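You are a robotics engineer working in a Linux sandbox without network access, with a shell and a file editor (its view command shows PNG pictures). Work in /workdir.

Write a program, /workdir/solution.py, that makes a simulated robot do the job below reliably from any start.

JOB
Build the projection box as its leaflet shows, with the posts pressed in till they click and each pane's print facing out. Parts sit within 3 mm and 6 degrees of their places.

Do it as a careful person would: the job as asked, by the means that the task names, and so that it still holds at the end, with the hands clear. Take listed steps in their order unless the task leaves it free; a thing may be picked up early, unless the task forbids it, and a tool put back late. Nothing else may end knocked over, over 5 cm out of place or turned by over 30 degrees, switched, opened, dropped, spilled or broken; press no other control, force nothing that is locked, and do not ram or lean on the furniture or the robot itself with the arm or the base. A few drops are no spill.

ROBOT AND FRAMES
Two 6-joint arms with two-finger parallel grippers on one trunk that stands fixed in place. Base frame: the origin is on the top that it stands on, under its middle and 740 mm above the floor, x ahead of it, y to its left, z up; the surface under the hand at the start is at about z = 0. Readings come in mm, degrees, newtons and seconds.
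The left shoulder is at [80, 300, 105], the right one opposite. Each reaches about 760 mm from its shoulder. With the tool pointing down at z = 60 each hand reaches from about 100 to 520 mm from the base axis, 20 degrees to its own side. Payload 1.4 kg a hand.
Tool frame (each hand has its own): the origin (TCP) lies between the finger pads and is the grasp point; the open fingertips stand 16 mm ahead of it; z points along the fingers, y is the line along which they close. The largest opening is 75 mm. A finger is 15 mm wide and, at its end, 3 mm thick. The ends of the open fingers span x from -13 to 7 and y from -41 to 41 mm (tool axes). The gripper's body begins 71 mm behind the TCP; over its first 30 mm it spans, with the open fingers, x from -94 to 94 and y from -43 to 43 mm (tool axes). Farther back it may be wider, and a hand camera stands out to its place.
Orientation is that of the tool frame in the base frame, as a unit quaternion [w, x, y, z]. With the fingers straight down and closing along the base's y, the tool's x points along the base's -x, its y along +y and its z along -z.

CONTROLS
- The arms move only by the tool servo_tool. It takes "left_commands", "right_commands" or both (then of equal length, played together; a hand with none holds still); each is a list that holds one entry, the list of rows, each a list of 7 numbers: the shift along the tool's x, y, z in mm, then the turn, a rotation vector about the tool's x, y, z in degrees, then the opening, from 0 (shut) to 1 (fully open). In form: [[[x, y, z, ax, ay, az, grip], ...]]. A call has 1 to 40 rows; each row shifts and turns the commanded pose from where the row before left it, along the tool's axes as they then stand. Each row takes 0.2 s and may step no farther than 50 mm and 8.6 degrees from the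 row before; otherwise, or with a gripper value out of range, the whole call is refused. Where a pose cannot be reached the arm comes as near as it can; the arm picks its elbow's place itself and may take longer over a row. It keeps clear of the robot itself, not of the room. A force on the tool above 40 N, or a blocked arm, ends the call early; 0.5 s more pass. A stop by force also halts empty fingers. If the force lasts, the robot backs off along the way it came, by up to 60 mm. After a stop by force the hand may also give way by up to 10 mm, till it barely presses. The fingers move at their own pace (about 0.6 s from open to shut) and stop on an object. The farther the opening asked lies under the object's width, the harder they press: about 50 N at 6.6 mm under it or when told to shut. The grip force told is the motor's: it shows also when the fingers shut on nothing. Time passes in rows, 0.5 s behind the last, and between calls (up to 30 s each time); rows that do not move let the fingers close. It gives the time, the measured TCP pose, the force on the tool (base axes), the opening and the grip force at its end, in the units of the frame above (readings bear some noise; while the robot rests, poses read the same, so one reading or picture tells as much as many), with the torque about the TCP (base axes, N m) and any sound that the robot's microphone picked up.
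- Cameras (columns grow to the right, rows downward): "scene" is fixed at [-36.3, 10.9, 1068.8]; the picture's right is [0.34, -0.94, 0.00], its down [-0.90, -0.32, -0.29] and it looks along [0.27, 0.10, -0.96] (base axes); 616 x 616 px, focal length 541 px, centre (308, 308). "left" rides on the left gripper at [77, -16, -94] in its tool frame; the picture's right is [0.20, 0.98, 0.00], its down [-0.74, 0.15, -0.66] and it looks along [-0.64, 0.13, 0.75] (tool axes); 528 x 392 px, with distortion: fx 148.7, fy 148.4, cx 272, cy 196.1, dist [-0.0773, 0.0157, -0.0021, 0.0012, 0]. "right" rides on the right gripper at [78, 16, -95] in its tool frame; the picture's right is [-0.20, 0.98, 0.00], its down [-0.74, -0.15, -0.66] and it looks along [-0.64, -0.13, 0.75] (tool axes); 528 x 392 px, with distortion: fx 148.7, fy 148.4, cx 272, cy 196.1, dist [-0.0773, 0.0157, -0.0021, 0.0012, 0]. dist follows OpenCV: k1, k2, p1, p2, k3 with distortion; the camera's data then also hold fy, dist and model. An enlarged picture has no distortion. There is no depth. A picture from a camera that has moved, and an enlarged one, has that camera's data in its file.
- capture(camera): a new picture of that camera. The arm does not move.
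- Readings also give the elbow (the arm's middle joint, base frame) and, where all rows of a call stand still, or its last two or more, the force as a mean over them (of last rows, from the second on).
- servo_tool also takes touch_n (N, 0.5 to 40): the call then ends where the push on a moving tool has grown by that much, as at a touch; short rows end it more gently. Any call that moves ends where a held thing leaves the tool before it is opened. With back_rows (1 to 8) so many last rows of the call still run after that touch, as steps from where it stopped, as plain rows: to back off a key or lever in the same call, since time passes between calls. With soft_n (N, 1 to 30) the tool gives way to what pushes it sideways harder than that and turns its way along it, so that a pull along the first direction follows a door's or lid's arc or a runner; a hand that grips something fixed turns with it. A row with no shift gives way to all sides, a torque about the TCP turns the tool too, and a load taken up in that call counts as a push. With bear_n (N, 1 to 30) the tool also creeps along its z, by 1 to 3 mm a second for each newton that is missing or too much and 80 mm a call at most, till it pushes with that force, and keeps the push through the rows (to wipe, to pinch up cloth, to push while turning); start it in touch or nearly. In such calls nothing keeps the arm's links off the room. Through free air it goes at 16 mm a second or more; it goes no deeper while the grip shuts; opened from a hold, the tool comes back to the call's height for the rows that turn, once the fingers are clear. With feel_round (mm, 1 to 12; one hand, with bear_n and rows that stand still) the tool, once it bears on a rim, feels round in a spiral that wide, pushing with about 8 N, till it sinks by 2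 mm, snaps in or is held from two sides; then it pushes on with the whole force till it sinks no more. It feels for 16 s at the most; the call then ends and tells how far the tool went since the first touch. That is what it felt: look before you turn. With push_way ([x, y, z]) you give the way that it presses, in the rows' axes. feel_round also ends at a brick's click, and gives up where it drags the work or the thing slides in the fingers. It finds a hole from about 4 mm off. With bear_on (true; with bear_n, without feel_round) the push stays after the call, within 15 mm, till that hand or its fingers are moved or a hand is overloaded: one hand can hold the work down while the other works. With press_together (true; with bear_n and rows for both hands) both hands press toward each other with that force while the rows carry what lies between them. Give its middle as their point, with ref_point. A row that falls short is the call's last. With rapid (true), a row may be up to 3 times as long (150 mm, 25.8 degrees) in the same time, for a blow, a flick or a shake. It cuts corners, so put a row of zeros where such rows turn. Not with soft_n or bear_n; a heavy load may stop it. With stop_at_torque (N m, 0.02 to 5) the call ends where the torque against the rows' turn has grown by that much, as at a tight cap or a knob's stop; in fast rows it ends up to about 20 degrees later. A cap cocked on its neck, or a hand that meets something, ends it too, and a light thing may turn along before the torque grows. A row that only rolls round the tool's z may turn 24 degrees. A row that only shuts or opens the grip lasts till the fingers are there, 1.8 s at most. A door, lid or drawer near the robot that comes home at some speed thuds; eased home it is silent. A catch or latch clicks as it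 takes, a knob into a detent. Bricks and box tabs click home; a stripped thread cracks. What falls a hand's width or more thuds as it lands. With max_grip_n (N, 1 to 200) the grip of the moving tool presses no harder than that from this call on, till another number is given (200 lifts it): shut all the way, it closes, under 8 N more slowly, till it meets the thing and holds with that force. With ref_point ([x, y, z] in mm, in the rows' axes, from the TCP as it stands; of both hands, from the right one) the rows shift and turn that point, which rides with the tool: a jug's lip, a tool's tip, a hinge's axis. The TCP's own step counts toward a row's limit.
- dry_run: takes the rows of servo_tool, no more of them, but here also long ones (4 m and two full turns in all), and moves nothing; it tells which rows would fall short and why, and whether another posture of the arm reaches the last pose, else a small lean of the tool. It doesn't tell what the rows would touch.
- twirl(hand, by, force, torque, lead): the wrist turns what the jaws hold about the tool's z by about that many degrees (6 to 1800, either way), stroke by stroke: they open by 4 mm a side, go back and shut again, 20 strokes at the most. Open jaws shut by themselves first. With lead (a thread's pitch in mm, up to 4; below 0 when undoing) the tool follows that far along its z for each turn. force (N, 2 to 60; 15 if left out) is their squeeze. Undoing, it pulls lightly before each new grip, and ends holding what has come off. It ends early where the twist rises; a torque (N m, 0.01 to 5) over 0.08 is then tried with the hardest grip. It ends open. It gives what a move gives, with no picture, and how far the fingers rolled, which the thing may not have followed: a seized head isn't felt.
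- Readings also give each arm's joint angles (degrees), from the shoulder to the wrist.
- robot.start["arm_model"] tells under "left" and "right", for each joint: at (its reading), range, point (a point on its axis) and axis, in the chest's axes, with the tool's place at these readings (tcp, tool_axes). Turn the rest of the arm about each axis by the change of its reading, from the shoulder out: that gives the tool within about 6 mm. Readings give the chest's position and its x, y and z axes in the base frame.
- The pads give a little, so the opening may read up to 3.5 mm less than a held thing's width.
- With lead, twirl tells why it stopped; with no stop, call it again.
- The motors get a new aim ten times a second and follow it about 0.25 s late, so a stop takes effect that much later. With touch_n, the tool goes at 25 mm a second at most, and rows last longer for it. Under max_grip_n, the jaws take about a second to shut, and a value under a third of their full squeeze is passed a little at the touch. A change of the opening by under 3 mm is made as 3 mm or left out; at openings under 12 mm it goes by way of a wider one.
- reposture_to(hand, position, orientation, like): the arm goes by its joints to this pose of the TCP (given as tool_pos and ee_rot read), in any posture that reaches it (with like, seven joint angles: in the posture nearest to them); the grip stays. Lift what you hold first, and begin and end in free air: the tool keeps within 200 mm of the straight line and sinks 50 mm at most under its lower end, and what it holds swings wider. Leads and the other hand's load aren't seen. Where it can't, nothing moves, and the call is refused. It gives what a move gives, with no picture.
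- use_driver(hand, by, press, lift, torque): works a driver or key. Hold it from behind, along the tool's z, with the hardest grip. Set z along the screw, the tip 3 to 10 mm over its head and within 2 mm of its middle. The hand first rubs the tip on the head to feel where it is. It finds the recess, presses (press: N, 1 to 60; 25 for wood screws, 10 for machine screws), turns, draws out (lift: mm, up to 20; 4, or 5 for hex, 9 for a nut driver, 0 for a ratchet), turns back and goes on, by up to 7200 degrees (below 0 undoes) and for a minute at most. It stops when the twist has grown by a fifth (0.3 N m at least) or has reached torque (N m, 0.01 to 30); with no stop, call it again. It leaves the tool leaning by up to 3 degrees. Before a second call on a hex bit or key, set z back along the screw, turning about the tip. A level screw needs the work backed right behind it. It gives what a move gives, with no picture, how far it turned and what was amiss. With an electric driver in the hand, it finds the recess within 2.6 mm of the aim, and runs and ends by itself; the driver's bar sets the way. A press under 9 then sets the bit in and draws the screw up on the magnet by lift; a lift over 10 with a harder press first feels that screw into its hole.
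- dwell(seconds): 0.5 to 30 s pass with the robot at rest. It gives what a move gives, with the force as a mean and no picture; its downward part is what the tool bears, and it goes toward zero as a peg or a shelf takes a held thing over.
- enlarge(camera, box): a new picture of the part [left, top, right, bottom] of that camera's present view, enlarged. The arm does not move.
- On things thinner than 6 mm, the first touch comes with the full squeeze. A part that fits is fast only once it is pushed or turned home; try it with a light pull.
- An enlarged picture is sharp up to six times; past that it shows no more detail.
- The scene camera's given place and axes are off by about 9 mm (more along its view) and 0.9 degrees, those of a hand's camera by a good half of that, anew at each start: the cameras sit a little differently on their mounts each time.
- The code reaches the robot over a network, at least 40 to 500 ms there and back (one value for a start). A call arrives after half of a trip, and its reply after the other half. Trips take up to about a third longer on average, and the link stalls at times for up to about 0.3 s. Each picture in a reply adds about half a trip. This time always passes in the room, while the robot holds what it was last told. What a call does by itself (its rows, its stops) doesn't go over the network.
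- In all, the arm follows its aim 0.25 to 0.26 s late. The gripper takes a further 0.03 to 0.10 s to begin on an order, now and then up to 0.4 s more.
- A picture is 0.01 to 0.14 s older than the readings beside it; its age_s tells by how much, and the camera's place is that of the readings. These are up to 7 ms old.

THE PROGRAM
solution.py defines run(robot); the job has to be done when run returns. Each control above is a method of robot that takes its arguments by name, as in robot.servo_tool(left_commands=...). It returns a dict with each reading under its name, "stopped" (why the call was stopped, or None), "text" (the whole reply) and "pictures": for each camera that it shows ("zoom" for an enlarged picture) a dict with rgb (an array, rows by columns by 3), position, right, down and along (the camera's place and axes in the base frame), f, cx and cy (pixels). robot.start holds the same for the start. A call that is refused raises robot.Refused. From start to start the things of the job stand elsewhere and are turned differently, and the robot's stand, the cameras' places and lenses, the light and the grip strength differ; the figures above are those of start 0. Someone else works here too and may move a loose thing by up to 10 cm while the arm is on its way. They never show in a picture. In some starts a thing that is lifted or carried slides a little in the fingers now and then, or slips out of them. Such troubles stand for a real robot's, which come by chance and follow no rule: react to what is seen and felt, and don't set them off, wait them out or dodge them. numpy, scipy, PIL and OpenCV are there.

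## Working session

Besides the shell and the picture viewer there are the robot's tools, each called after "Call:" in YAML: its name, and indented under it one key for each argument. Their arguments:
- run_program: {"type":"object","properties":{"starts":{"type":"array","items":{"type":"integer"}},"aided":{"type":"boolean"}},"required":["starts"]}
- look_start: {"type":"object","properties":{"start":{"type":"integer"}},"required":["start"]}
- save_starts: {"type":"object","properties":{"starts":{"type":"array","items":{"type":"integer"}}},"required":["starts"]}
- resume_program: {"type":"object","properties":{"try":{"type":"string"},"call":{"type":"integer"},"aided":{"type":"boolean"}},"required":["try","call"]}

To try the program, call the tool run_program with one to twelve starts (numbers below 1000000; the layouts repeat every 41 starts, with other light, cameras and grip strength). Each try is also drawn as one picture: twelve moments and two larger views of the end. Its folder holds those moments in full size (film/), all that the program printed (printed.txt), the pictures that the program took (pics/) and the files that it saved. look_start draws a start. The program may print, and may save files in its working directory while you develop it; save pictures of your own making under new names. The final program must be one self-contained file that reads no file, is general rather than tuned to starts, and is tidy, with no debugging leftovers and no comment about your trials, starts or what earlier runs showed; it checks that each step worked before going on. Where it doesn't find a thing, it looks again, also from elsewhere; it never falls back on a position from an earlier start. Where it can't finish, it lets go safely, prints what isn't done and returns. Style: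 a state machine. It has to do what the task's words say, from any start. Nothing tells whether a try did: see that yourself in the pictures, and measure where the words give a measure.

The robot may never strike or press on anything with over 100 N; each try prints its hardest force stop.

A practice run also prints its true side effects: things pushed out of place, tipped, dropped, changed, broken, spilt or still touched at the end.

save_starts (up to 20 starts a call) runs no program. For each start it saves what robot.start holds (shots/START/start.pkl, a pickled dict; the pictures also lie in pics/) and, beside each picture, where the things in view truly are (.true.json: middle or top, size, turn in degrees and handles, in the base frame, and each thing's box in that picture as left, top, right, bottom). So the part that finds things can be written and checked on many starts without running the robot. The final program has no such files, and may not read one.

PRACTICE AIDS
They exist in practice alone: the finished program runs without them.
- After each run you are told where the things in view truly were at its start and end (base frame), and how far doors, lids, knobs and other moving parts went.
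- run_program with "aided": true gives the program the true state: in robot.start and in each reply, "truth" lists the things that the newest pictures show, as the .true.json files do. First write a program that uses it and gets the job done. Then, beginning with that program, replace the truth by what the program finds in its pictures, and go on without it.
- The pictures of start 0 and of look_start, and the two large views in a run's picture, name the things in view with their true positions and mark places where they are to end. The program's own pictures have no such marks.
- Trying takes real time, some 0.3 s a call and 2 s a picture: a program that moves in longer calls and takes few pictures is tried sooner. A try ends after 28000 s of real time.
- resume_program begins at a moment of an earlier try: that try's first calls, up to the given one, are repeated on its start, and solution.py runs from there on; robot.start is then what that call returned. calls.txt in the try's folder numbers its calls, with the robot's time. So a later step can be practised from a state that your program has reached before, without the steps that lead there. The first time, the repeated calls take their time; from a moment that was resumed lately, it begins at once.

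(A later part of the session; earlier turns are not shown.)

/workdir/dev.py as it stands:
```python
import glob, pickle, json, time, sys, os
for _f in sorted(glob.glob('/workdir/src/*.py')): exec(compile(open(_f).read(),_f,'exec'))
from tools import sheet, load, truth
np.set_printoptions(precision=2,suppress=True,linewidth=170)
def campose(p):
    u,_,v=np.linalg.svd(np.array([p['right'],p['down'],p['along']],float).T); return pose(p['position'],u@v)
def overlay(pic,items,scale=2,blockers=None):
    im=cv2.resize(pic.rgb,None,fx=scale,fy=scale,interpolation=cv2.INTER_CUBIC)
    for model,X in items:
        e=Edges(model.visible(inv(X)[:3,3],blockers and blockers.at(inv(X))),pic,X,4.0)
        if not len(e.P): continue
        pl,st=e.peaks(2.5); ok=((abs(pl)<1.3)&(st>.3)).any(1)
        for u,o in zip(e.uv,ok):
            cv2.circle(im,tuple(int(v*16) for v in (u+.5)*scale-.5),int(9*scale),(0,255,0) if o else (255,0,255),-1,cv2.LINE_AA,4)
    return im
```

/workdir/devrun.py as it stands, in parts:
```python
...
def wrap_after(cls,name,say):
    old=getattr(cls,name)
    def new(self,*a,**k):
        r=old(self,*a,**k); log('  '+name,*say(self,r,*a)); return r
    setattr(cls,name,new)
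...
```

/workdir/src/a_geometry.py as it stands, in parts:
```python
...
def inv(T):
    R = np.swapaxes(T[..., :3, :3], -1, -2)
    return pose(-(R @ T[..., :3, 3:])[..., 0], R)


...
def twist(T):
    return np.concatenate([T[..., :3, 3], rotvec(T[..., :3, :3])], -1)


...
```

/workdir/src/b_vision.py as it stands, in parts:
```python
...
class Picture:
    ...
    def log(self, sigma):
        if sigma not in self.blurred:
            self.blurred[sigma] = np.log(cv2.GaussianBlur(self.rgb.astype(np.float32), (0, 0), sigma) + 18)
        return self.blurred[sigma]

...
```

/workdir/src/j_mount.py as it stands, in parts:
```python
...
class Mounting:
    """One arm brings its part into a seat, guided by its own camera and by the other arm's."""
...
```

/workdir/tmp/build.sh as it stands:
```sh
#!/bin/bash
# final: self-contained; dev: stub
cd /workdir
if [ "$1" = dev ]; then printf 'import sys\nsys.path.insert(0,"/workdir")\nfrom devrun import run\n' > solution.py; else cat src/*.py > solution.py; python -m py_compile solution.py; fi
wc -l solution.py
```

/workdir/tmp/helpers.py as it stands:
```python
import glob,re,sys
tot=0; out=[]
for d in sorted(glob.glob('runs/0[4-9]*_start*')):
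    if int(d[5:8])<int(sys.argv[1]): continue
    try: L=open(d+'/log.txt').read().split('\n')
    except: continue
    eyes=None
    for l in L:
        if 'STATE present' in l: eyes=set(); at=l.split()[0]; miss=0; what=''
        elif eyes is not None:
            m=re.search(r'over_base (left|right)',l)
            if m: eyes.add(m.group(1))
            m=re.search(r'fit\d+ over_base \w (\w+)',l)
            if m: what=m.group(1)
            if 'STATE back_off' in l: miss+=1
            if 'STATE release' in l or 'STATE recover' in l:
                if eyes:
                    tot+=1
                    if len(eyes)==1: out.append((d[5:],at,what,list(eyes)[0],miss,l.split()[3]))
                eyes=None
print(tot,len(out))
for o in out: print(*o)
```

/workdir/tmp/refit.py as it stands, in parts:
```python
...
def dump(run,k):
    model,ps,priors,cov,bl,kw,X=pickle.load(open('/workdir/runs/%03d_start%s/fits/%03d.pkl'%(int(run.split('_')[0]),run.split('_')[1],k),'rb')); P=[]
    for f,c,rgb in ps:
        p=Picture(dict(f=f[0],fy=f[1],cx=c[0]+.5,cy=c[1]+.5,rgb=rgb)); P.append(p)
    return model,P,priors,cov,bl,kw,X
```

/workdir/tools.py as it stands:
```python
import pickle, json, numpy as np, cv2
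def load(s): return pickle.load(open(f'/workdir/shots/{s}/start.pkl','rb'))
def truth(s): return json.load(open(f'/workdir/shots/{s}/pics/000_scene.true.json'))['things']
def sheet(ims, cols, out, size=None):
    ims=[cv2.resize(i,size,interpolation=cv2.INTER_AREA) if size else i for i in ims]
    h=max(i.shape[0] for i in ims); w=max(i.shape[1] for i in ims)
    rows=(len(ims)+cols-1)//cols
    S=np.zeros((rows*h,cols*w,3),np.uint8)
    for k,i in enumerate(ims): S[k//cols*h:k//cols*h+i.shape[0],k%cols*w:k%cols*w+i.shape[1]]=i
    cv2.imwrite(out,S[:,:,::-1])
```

Call:
run_program:
  starts: [1034,1075,344,345,347,1055,1116,1036,1037,1038,1039,1040]

```text
start 1034: the program ran to its end; ended at 2581 s after 1085 calls; force stops 0; side effects: none; picture: runs/058_start1034/film.png
truly, at the start (base frame, mm): projection base middle [253.0, -210.0, 15.0], turned -159.0 degrees; orange step block middle [159.0, -9.0, 35.0], turned 115.0 degrees; orange round boss middle [137.0, 165.0, 20.0], turned -93.0 degrees; blue pane middle [238.0, -531.0, 57.0], turned -86.0 degrees; green pane middle [323.0, -525.0, 57.0], turned -86.0 degrees; yellow pane middle [375.0, 145.0, 27.0], turned 78.0 degrees; grooved post middle [144.0, -457.0, 70.0], turned -86.0 degrees; grooved post middle [148.0, -517.0, 70.0], turned -86.0 degrees; grooved post middle [152.0, -577.0, 70.0], turned -86.0 degrees; grooved post middle [157.0, -637.0, 70.0], turned -86.0 degrees; projection box leaflet middle [576.0, -190.0, 133.0], turned -90.0 degrees; parts board middle [306.0, 125.0, 13.0], turned -90.0 degrees; parts board middle [265.0, -539.0, 14.0], turned -86.0 degrees; red drape middle [517.0, 610.0, 21.0], its own corners [[533.0, 645.0, 1.0], [431.0, 710.0,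 1.0], [521.0, 528.0, 2.0], [614.0, 539.0, 1.0]], 24% lying open
truly, at the end (base frame, mm): projection base middle [253.0, -209.0, 15.0], turned -159.0 degrees; orange step block middle [253.0, -209.0, 45.0], turned -159.0 degrees; orange round boss middle [267.0, -204.0, 42.0], turned -102.0 degrees; blue pane middle [230.0, -149.0, 67.0], turned -159.0 degrees; green pane middle [192.0, -232.0, 67.0], turned -69.0 degrees; yellow pane middle [253.0, -210.0, 129.0], turned -159.0 degrees; grooved post middle [291.0, -125.0, 68.0], turned 22.0 degrees; grooved post middle [216.0, -293.0, 68.0], turned 21.0 degrees; grooved post middle [337.0, -247.0, 68.0], turned 22.0 degrees; grooved post middle [169.0, -172.0, 68.0], turned 21.0 degrees; projection box leaflet middle [576.0, -190.0, 133.0], turned -90.0 degrees; parts board middle [265.0, -539.0, 14.0], turned -86.0 degrees; parts board middle [306.0, 125.0, 13.0], turned -90.0 degrees
671 Setback in the state 'align': the blue pane cannot be lined up
940 Setback in the state 'align': the green pane cannot be lined up
1081 The projection box is built.

start 1075: the program ran to its end; ended at 3133 s after 1122 calls; force stops 0; side effects: none; picture: runs/058_start1075/film.png
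truly, at the start (base frame, mm): projection base middle [253.0, -210.0, 15.0], turned -159.0 degrees; orange step block middle [159.0, -9.0, 35.0], turned 115.0 degrees; orange round boss middle [137.0, 165.0, 20.0], turned -93.0 degrees; blue pane middle [238.0, -531.0, 57.0], turned -86.0 degrees; green pane middle [323.0, -525.0, 57.0], turned -86.0 degrees; yellow pane middle [375.0, 145.0, 27.0], turned 78.0 degrees; grooved post middle [144.0, -457.0, 70.0], turned -86.0 degrees; grooved post middle [148.0, -517.0, 70.0], turned -86.0 degrees; grooved post middle [152.0, -577.0, 70.0], turned -86.0 degrees; grooved post middle [157.0, -637.0, 70.0], turned -86.0 degrees; projection box leaflet middle [576.0, -190.0, 133.0], turned -90.0 degrees; parts board middle [306.0, 125.0, 13.0], turned -90.0 degrees; parts board middle [265.0, -539.0, 14.0], turned -86.0 degrees; red drape middle [517.0, 610.0, 21.0], its own corners [[533.0, 645.0, 1.0], [431.0, 710.0, 1.0], [521.0, 528.0, 2.0], [614.0, 539.0, 1.0]], 24% lying open
truly, at the end (base frame, mm): projection base middle [253.0, -210.0, 15.0], turned -159.0 degrees; orange step block middle [253.0, -210.0, 45.0], turned -159.0 degrees; orange round boss middle [268.0, -205.0, 42.0], turned -179.0 degrees; blue pane middle [229.0, -149.0, 67.0], turned -159.0 degrees; green pane middle [192.0, -233.0, 67.0], turned -69.0 degrees; yellow pane middle [253.0, -210.0, 129.0], turned -159.0 degrees; grooved post middle [290.0, -126.0, 68.0], turned 22.0 degrees; grooved post middle [216.0, -294.0, 68.0], turned 20.0 degrees; grooved post middle [337.0, -247.0, 68.0], turned 21.0 degrees; grooved post middle [169.0, -172.0, 68.0], turned 21.0 degrees; projection box leaflet middle [576.0, -190.0, 133.0], turned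 -90.0 degrees; parts board middle [265.0, -539.0, 14.0], turned -86.0 degrees; parts board middle [306.0, 125.0, 13.0], turned -90.0 degrees
697 Setback in the state 'align': the blue pane cannot be lined up
937 Setback in the state 'align': the green pane cannot be lined up
1118 The projection box is built.

start 344: the program ran to its end; ended at 2320 s after 860 calls; force stops 0; side effects: none; picture: runs/058_start344/film.png
truly, at the start (base frame, mm): projection base middle [242.0, 126.0, 15.0], turned 172.0 degrees; orange step block middle [178.0, 521.0, 33.0], turned 20.0 degrees; orange round boss middle [475.0, 350.0, 28.0], turned -119.0 degrees; blue pane middle [305.0, -162.0, 57.0], turned -89.0 degrees; green pane middle [390.0, -160.0, 57.0], turned -89.0 degrees; yellow pane middle [396.0, 496.0, 27.0], turned -170.0 degrees; grooved post middle [215.0, -84.0, 70.0], turned -89.0 degrees; grooved post middle [216.0, -144.0, 70.0], turned -89.0 degrees; grooved post middle [218.0, -204.0, 70.0], turned -89.0 degrees; grooved post middle [219.0, -264.0, 70.0], turned -89.0 degrees; parts board middle [332.0, -171.0, 14.0], turned -89.0 degrees; parts board middle [356.0, 475.0, 13.0], turned -90.0 degrees; projection box leaflet middle [626.0, 160.0, 133.0], turned -90.0 degrees
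truly, at the end (base frame, mm): projection base middle [240.0, 129.0, 15.0], turned 170.0 degrees; orange step block middle [240.0, 129.0, 45.0], turned 170.0 degrees; orange round boss middle [256.0, 127.0, 42.0], turned -139.0 degrees; blue pane middle [252.0, 193.0, 67.0], turned 170.0 degrees; green pane middle [176.0, 141.0, 67.0], turned -100.0 degrees; yellow pane middle [241.0, 130.0, 129.0], turned 170.0 degrees; grooved post middle [292.0, 54.0, 68.0], turned -11.0 degrees; grooved post middle [188.0, 205.0, 68.0], turned -11.0 degrees; grooved post middle [316.0, 181.0, 68.0], turned -100.0 degrees; grooved post middle [164.0, 77.0, 68.0], turned -10.0 degrees; parts board middle [332.0, -171.0, 14.0], turned -89.0 degrees; parts board middle [356.0, 475.0, 13.0], turned -90.0 degrees
537 Setback in the state 'align': the blue pane cannot be lined up
773 Setback in the state 'align': the green pane cannot be lined up
856 The projection box is built.

start 345: the program ran to its end; ended at 2812 s after 1167 calls; force stops 0; side effects: none; picture: runs/058_start345/film.png
truly, at the start (base frame, mm): projection base middle [264.0, -170.0, 15.0], turned -152.0 degrees; orange step block middle [159.0, 55.0, 35.0], turned 10.0 degrees; orange round boss middle [155.0, 190.0, 28.0], turned -175.0 degrees; blue pane middle [248.0, -526.0, 57.0], turned -90.0 degrees; green pane middle [333.0, -526.0, 57.0], turned -90.0 degrees; yellow pane middle [355.0, 183.0, 27.0], turned -149.0 degrees; grooved post middle [159.0, -446.0, 70.0], turned -90.0 degrees; grooved post middle [159.0, -506.0, 70.0], turned -90.0 degrees; grooved post middle [159.0, -566.0, 70.0], turned -90.0 degrees; grooved post middle [159.0, -626.0, 70.0], turned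 -90.0 degrees; projection box leaflet middle [571.0, -207.0, 133.0], turned -93.0 degrees; parts board middle [297.0, 165.0, 13.0], turned -88.0 degrees; parts board middle [274.0, -536.0, 14.0], turned -90.0 degrees; red drape middle [517.0, 610.0, 21.0], its own corners [[533.0, 645.0, 1.0], [431.0, 710.0, 1.0], [521.0, 528.0, 2.0], [614.0, 539.0, 1.0]], 24% lying open
truly, at the end (base frame, mm): projection base middle [263.0, -170.0, 15.0], turned -152.0 degrees; orange step block middle [263.0, -171.0, 45.0], turned -152.0 degrees; orange round boss middle [277.0, -163.0, 42.0], turned 83.0 degrees; blue pane middle [232.0, -113.0, 67.0], turned -152.0 degrees; green pane middle [206.0, -201.0, 67.0], turned -62.0 degrees; yellow pane middle [263.0, -171.0, 129.0], turned -152.0 degrees; grooved post middle [351.0, -197.0, 68.0], turned 28.0 degrees; grooved post middle [237.0, -258.0, 68.0], turned -62.0 degrees; grooved post middle [290.0, -82.0, 68.0], turned 28.0 degrees; grooved post middle [175.0, -144.0, 68.0], turned 28.0 degrees; projection box leaflet middle [571.0, -207.0, 133.0], turned -93.0 degrees; parts board middle [274.0, -536.0, 14.0], turned -90.0 degrees; parts board middle [297.0, 165.0, 13.0], turned -88.0 degrees; red drape middle [517.0, 610.0, 21.0], its own corners [[533.0, 645.0, 1.0], [431.0, 710.0, 1.0], [521.0, 528.0, 2.0], [614.0, 539.0, 1.0]], 24% lying open
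806 Setback in the state 'align': the green pane cannot be lined up
1032 Setback in the state 'align': the blue pane cannot be lined up
1163 The projection box is built.

start 347: the program ran to its end; ended at 2050 s after 847 calls; force stops 0; side effects: none; picture: runs/058_start347/film.png
truly, at the start (base frame, mm): projection base middle [267.0, 146.0, 15.0], turned 174.0 degrees; orange step block middle [186.0, 411.0, 35.0], turned -62.0 degrees; orange round boss middle [493.0, 445.0, 28.0], turned -178.0 degrees; blue pane middle [313.0, -138.0, 57.0], turned -90.0 degrees; green pane middle [398.0, -138.0, 57.0], turned -90.0 degrees; yellow pane middle [358.0, 390.0, 22.0], turned -94.0 degrees; grooved post middle [224.0, -59.0, 70.0], turned -90.0 degrees; grooved post middle [224.0, -119.0, 70.0], turned -90.0 degrees; grooved post middle [224.0, -179.0, 70.0], turned -90.0 degrees; grooved post middle [225.0, -239.0, 70.0], turned -90.0 degrees; parts board middle [339.0, -148.0, 14.0], turned -90.0 degrees; parts board middle [343.0, 487.0, 13.0], turned -86.0 degrees; projection box leaflet middle [631.0, 177.0, 133.0], turned -90.0 degrees
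truly, at the end (base frame, mm): projection base middle [265.0, 147.0, 15.0], turned 175.0 degrees; orange step block middle [265.0, 146.0, 45.0], turned 175.0 degrees; orange round boss middle [281.0, 145.0, 42.0], turned 154.0 degrees; blue pane middle [271.0, 211.0, 67.0], turned 175.0 degrees; green pane middle [200.0, 153.0, 67.0], turned -95.0 degrees; yellow pane middle [266.0, 147.0, 129.0], turned 175.0 degrees; grooved post middle [324.0, 76.0, 68.0], turned -5.0 degrees; grooved post middle [206.0, 217.0, 68.0], turned -5.0 degrees; grooved post middle [336.0, 205.0, 68.0], turned -6.0 degrees; grooved post middle [195.0, 88.0, 68.0], turned -5.0 degrees; parts board middle [343.0, 487.0, 13.0], turned -86.0 degrees; parts board middle [339.0, -148.0, 14.0], turned -90.0 degrees
557 Setback in the state 'align': the blue pane cannot be lined up
743 Setback in the state 'align': the green pane cannot be lined up
843 The projection box is built.

start 1055: the program ran to its end; ended at 2529 s after 1032 calls; force stops 0; side effects: none; picture: runs/058_start1055/film.png
truly, at the start (base frame, mm): projection base middle [336.0, -230.0, 15.0], turned 78.0 degrees; orange step block middle [142.0, 82.0, 35.0], turned -172.0 degrees; orange round boss middle [392.0, 0.0, 28.0], turned 38.0 degrees; blue pane middle [240.0, -539.0, 57.0], turned -92.0 degrees; green pane middle [325.0, -542.0, 57.0], turned -92.0 degrees; yellow pane middle [385.0, 192.0, 24.0], turned -30.0 degrees; grooved post middle [155.0, -456.0, 70.0], turned -92.0 degrees; grooved post middle [153.0, -516.0, 70.0], turned -92.0 degrees; grooved post middle [150.0, -575.0, 70.0], turned -92.0 degrees; grooved post middle [148.0, -635.0, 70.0], turned -92.0 degrees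; projection box leaflet middle [576.0, -190.0, 133.0], turned -90.0 degrees; parts board middle [306.0, 125.0, 13.0], turned -90.0 degrees; parts board middle [266.0, -550.0, 14.0], turned -92.0 degrees; red drape middle [517.0, 610.0, 21.0], its own corners [[533.0, 645.0, 1.0], [431.0, 710.0, 1.0], [521.0, 528.0, 2.0], [614.0, 539.0, 1.0]], 24% lying open
truly, at the end (base frame, mm): projection base middle [336.0, -230.0, 15.0], turned 78.0 degrees; orange step block middle [335.0, -230.0, 45.0], turned 77.0 degrees; orange round boss middle [331.0, -245.0, 42.0], turned 150.0 degrees; blue pane middle [399.0, -243.0, 67.0], turned 78.0 degrees; green pane middle [349.0, -166.0, 67.0], turned 168.0 degrees; yellow pane middle [336.0, -230.0, 129.0], turned 79.0 degrees; grooved post middle [386.0, -307.0, 68.0], turned -11.0 degrees; grooved post middle [413.0, -180.0, 68.0], turned -11.0 degrees; grooved post middle [259.0, -280.0, 68.0], turned -11.0 degrees; grooved post middle [286.0, -153.0, 68.0], turned 78.0 degrees; projection box leaflet middle [576.0, -190.0, 133.0], turned -90.0 degrees; parts board middle [266.0, -550.0, 14.0], turned -92.0 degrees; parts board middle [306.0, 125.0, 13.0], turned -90.0 degrees
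557 Setback in the state 'align': the blue pane cannot be lined up
858 Setback in the state 'align': the green pane cannot be lined up
1028 The projection box is built.

start 1116: the program ran to its end; ended at 1917 s after 768 calls; force stops 0; side effects: none; picture: runs/058_start1116/film.png
truly, at the start (base frame, mm): projection base middle [253.0, -210.0, 15.0], turned -159.0 degrees; orange step block middle [159.0, -9.0, 35.0], turned 115.0 degrees; orange round boss middle [137.0, 165.0, 20.0], turned -93.0 degrees; blue pane middle [238.0, -531.0, 57.0], turned -86.0 degrees; green pane middle [323.0, -525.0, 57.0], turned -86.0 degrees; yellow pane middle [375.0, 145.0, 27.0], turned 78.0 degrees; grooved post middle [144.0, -457.0, 70.0], turned -86.0 degrees; grooved post middle [148.0, -517.0, 70.0], turned -86.0 degrees; grooved post middle [152.0, -577.0, 70.0], turned -86.0 degrees; grooved post middle [157.0, -637.0, 70.0], turned -86.0 degrees; projection box leaflet middle [576.0, -190.0, 133.0], turned -90.0 degrees; parts board middle [306.0, 125.0, 13.0], turned -90.0 degrees; parts board middle [265.0, -539.0, 14.0], turned -86.0 degrees; red drape middle [517.0, 610.0, 21.0], its own corners [[533.0, 645.0, 1.0], [431.0, 710.0, 1.0], [521.0, 528.0, 2.0], [614.0, 539.0, 1.0]], 24% lying open
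truly, at the end (base frame, mm): projection base middle [253.0, -210.0, 15.0], turned -159.0 degrees; orange step block middle [253.0, -209.0, 45.0], turned -159.0 degrees; orange round boss middle [267.0, -204.0, 42.0], turned -103.0 degrees; blue pane middle [229.0, -149.0, 67.0], turned -159.0 degrees; green pane middle [192.0, -233.0, 67.0], turned -69.0 degrees; yellow pane middle [253.0, -209.0, 129.0], turned -159.0 degrees; grooved post middle [290.0, -126.0, 68.0], turned 22.0 degrees; grooved post middle [216.0, -294.0, 68.0], turned -159.0 degrees; grooved post middle [337.0, -247.0, 68.0], turned 21.0 degrees; grooved post middle [169.0, -172.0, 68.0], turned 21.0 degrees; projection box leaflet middle [576.0, -190.0, 133.0], turned -90.0 degrees; parts board middle [265.0, -539.0, 14.0], turned -86.0 degrees; parts board middle [306.0, 125.0, 13.0], turned -90.0 degrees
764 The projection box is built.

start 1036: the program ran to its end; ended at 1673 s after 668 calls; force stops 0; side effects: none; picture: runs/058_start1036/film.png
truly, at the start (base frame, mm): projection base middle [374.0, 97.0, 15.0], turned 97.0 degrees; orange step block middle [233.0, 317.0, 35.0], turned -134.0 degrees; orange round boss middle [189.0, 471.0, 28.0], turned -109.0 degrees; blue pane middle [281.0, -158.0, 57.0], turned -88.0 degrees; green pane middle [366.0, -156.0, 57.0], turned -88.0 degrees; yellow pane middle [384.0, 344.0, 27.0], turned -177.0 degrees; grooved post middle [190.0, -81.0, 70.0], turned -88.0 degrees; grooved post middle [192.0, -141.0, 70.0], turned -88.0 degrees; grooved post middle [194.0, -201.0, 70.0], turned -88.0 degrees; grooved post middle [196.0, -261.0, 70.0], turned -88.0 degrees; parts board middle [331.0, 400.0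, 13.0], turned -90.0 degrees; parts board middle [308.0, -168.0, 14.0], turned -88.0 degrees; projection box leaflet middle [628.0, 62.0, 133.0], turned -89.0 degrees
truly, at the end (base frame, mm): projection base middle [374.0, 97.0, 15.0], turned 97.0 degrees; orange step block middle [374.0, 98.0, 45.0], turned 97.0 degrees; orange round boss middle [376.0, 82.0, 42.0], turned 89.0 degrees; blue pane middle [438.0, 106.0, 67.0], turned 97.0 degrees; green pane middle [365.0, 162.0, 67.0], turned -173.0 degrees; yellow pane middle [374.0, 97.0, 129.0], turned 97.0 degrees; grooved post middle [447.0, 41.0, 68.0], turned 6.0 degrees; grooved post middle [318.0, 25.0, 68.0], turned -83.0 degrees; grooved post middle [430.0, 170.0, 68.0], turned 6.0 degrees; grooved post middle [301.0, 154.0, 68.0], turned -83.0 degrees; parts board middle [331.0, 400.0, 13.0], turned -90.0 degrees; parts board middle [307.0, -166.0, 14.0], turned -88.0 degrees
664 The projection box is built.

start 1037: the program ran to its end; ended at 1787 s after 648 calls; force stops 0; side effects: none; picture: runs/058_start1037/film.png
truly, at the start (base frame, mm): projection base middle [294.0, 92.0, 15.0], turned 163.0 degrees; orange step block middle [282.0, 492.0, 35.0], turned -165.0 degrees; orange round boss middle [122.0, 461.0, 14.0], turned 133.0 degrees; blue pane middle [298.0, -264.0, 57.0], turned -90.0 degrees; green pane middle [383.0, -263.0, 57.0], turned -90.0 degrees; yellow pane middle [426.0, 419.0, 27.0], turned -179.0 degrees; grooved post middle [209.0, -184.0, 70.0], turned -90.0 degrees; grooved post middle [209.0, -244.0, 70.0], turned -90.0 degrees; grooved post middle [209.0, -304.0, 70.0], turned -90.0 degrees; grooved post middle [209.0, -364.0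, 70.0], turned -90.0 degrees; parts board middle [324.0, -274.0, 14.0], turned -90.0 degrees; parts board middle [356.0, 375.0, 13.0], turned -90.0 degrees; projection box leaflet middle [626.0, 60.0, 133.0], turned -90.0 degrees
truly, at the end (base frame, mm): projection base middle [293.0, 92.0, 15.0], turned 163.0 degrees; orange step block middle [293.0, 93.0, 45.0], turned 163.0 degrees; orange round boss middle [309.0, 88.0, 42.0], turned -170.0 degrees; blue pane middle [313.0, 154.0, 67.0], turned 163.0 degrees; green pane middle [231.0, 112.0, 67.0], turned -107.0 degrees; yellow pane middle [294.0, 93.0, 129.0], turned 163.0 degrees; grooved post middle [336.0, 11.0, 68.0], turned -18.0 degrees; grooved post middle [212.0, 50.0, 68.0], turned -108.0 degrees; grooved post middle [375.0, 135.0, 68.0], turned 72.0 degrees; grooved post middle [251.0, 174.0, 68.0], turned 163.0 degrees; parts board middle [324.0, -271.0, 14.0], turned -90.0 degrees; parts board middle [356.0, 375.0, 13.0], turned -90.0 degrees
593 Setback in the state 'pick': stopped in row 9 (left hand): the held thing left the tool; the commanded pose is now the measured one
644 The projection box is built.

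start 1038: the program ran to its end; ended at 1352 s after 556 calls; force stops 0; side effects: none; picture: runs/058_start1038/film.png
truly, at the start (base frame, mm): projection base middle [264.0, 157.0, 15.0], turned 178.0 degrees; orange step block middle [222.0, 330.0, 35.0], turned 99.0 degrees; orange round boss middle [299.0, 611.0, 20.0], turned 143.0 degrees; blue pane middle [297.0, -116.0, 57.0], turned -94.0 degrees; green pane middle [382.0, -122.0, 57.0], turned -94.0 degrees; yellow pane middle [370.0, 428.0, 27.0], turned -92.0 degrees; grooved post middle [214.0, -31.0, 70.0], turned -94.0 degrees; grooved post middle [210.0, -91.0, 70.0], turned -94.0 degrees; grooved post middle [206.0, -150.0, 70.0], turned -94.0 degrees; grooved post middle [202.0, -210.0, 70.0], turned -94.0 degrees; parts board middle [325.0, 439.0, 13.0], turned -92.0 degrees; parts board middle [323.0, -128.0, 14.0], turned -94.0 degrees; projection box leaflet middle [619.0, 232.0, 133.0], turned -88.0 degrees
truly, at the end (base frame, mm): projection base middle [264.0, 157.0, 15.0], turned 178.0 degrees; orange step block middle [264.0, 157.0, 45.0], turned 178.0 degrees; orange round boss middle [280.0, 157.0, 42.0], turned -156.0 degrees; blue pane middle [266.0, 221.0, 67.0], turned 178.0 degrees; green pane middle [199.0, 159.0, 67.0], turned -92.0 degrees; yellow pane middle [265.0, 157.0, 129.0], turned 178.0 degrees; grooved post middle [327.0, 89.0, 68.0], turned -2.0 degrees; grooved post middle [197.0, 94.0, 68.0], turned -92.0 degrees; grooved post middle [202.0, 224.0, 68.0], turned -92.0 degrees; grooved post middle [332.0, 219.0, 68.0], turned -92.0 degrees; parts board middle [325.0, 439.0, 13.0], turned -92.0 degrees; parts board middle [323.0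, -128.0, 14.0], turned -94.0 degrees
552 The projection box is built.

start 1039: the program ran to its end; ended at 1762 s after 725 calls; force stops 0; side effects: none; picture: runs/058_start1039/film.png
truly, at the start (base frame, mm): projection base middle [260.0, 194.0, 15.0], turned 86.0 degrees; orange step block middle [181.0, 580.0, 35.0], turned 48.0 degrees; orange round boss middle [336.0, 317.0, 20.0], turned -172.0 degrees; blue pane middle [285.0, -125.0, 57.0], turned -96.0 degrees; green pane middle [369.0, -133.0, 57.0], turned -96.0 degrees; yellow pane middle [387.0, 601.0, 21.0], turned -149.0 degrees; grooved post middle [205.0, -36.0, 70.0], turned -96.0 degrees; grooved post middle [199.0, -96.0, 70.0], turned -96.0 degrees; grooved post middle [193.0, -156.0, 70.0], turned -96.0 degrees; grooved post middle [187.0, -215.0, 70.0], turned -96.0 degrees; parts board middle [310.0, -137.0, 14.0], turned -96.0 degrees; parts board middle [340.0, 500.0, 13.0], turned -88.0 degrees; projection box leaflet middle [614.0, 81.0, 133.0], turned -89.0 degrees
truly, at the end (base frame, mm): projection base middle [259.0, 193.0, 15.0], turned 86.0 degrees; orange step block middle [260.0, 194.0, 45.0], turned 86.0 degrees; orange round boss middle [259.0, 178.0, 42.0], turned 69.0 degrees; blue pane middle [324.0, 189.0, 67.0], turned 86.0 degrees; green pane middle [264.0, 258.0, 67.0], turned 176.0 degrees; yellow pane middle [259.0, 194.0, 129.0], turned 86.0 degrees; grooved post middle [190.0, 133.0, 68.0], turned -94.0 degrees; grooved post middle [320.0, 124.0, 68.0], turned -4.0 degrees; grooved post middle [199.0, 263.0, 68.0], turned -94.0 degrees; grooved post middle [329.0, 254.0, 68.0], turned -94.0 degrees; parts board middle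 [340.0, 500.0, 13.0], turned -88.0 degrees; parts board middle [310.0, -137.0, 14.0], turned -96.0 degrees
721 The projection box is built.

start 1040: the program ran to its end; ended at 2080 s after 763 calls; force stops 0; side effects: none; picture: runs/058_start1040/film.png
truly, at the start (base frame, mm): projection base middle [231.0, 62.0, 15.0], turned -29.0 degrees; orange step block middle [192.0, 298.0, 35.0], turned -104.0 degrees; orange round boss middle [199.0, 452.0, 28.0], turned -101.0 degrees; blue pane middle [322.0, -268.0, 57.0], turned -90.0 degrees; green pane middle [406.0, -268.0, 57.0], turned -90.0 degrees; yellow pane middle [397.0, 416.0, 27.0], turned -10.0 degrees; grooved post middle [234.0, -188.0, 70.0], turned -90.0 degrees; grooved post middle [234.0, -248.0, 70.0], turned -90.0 degrees; grooved post middle [234.0, -308.0, 70.0], turned -90.0 degrees; grooved post middle [234.0, -368.0, 70.0], turned -90.0 degrees; parts board middle [349.0, -278.0, 14.0], turned -90.0 degrees; parts board middle [307.0, 374.0, 13.0], turned -82.0 degrees; projection box leaflet middle [629.0, 23.0, 133.0], turned -91.0 degrees
truly, at the end (base frame, mm): projection base middle [231.0, 62.0, 15.0], turned -29.0 degrees; orange step block middle [232.0, 61.0, 45.0], turned -29.0 degrees; orange round boss middle [218.0, 69.0, 42.0], turned 141.0 degrees; blue pane middle [200.0, 5.0, 67.0], turned -29.0 degrees; green pane middle [288.0, 30.0, 67.0], turned 61.0 degrees; yellow pane middle [231.0, 62.0, 129.0], turned -29.0 degrees; grooved post middle [206.0, 150.0, 68.0], turned -29.0 degrees; grooved post middle [143.0, 37.0, 68.0], turned 61.0 degrees; grooved post middle [320.0, 87.0, 68.0], turned 61.0 degrees; grooved post middle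 [257.0, -27.0, 68.0], turned -30.0 degrees; parts board middle [349.0, -276.0, 14.0], turned -90.0 degrees; parts board middle [307.0, 374.0, 13.0], turned -82.0 degrees
299 Setback in the state 'pick': a pose was not reached
759 The projection box is built.
```

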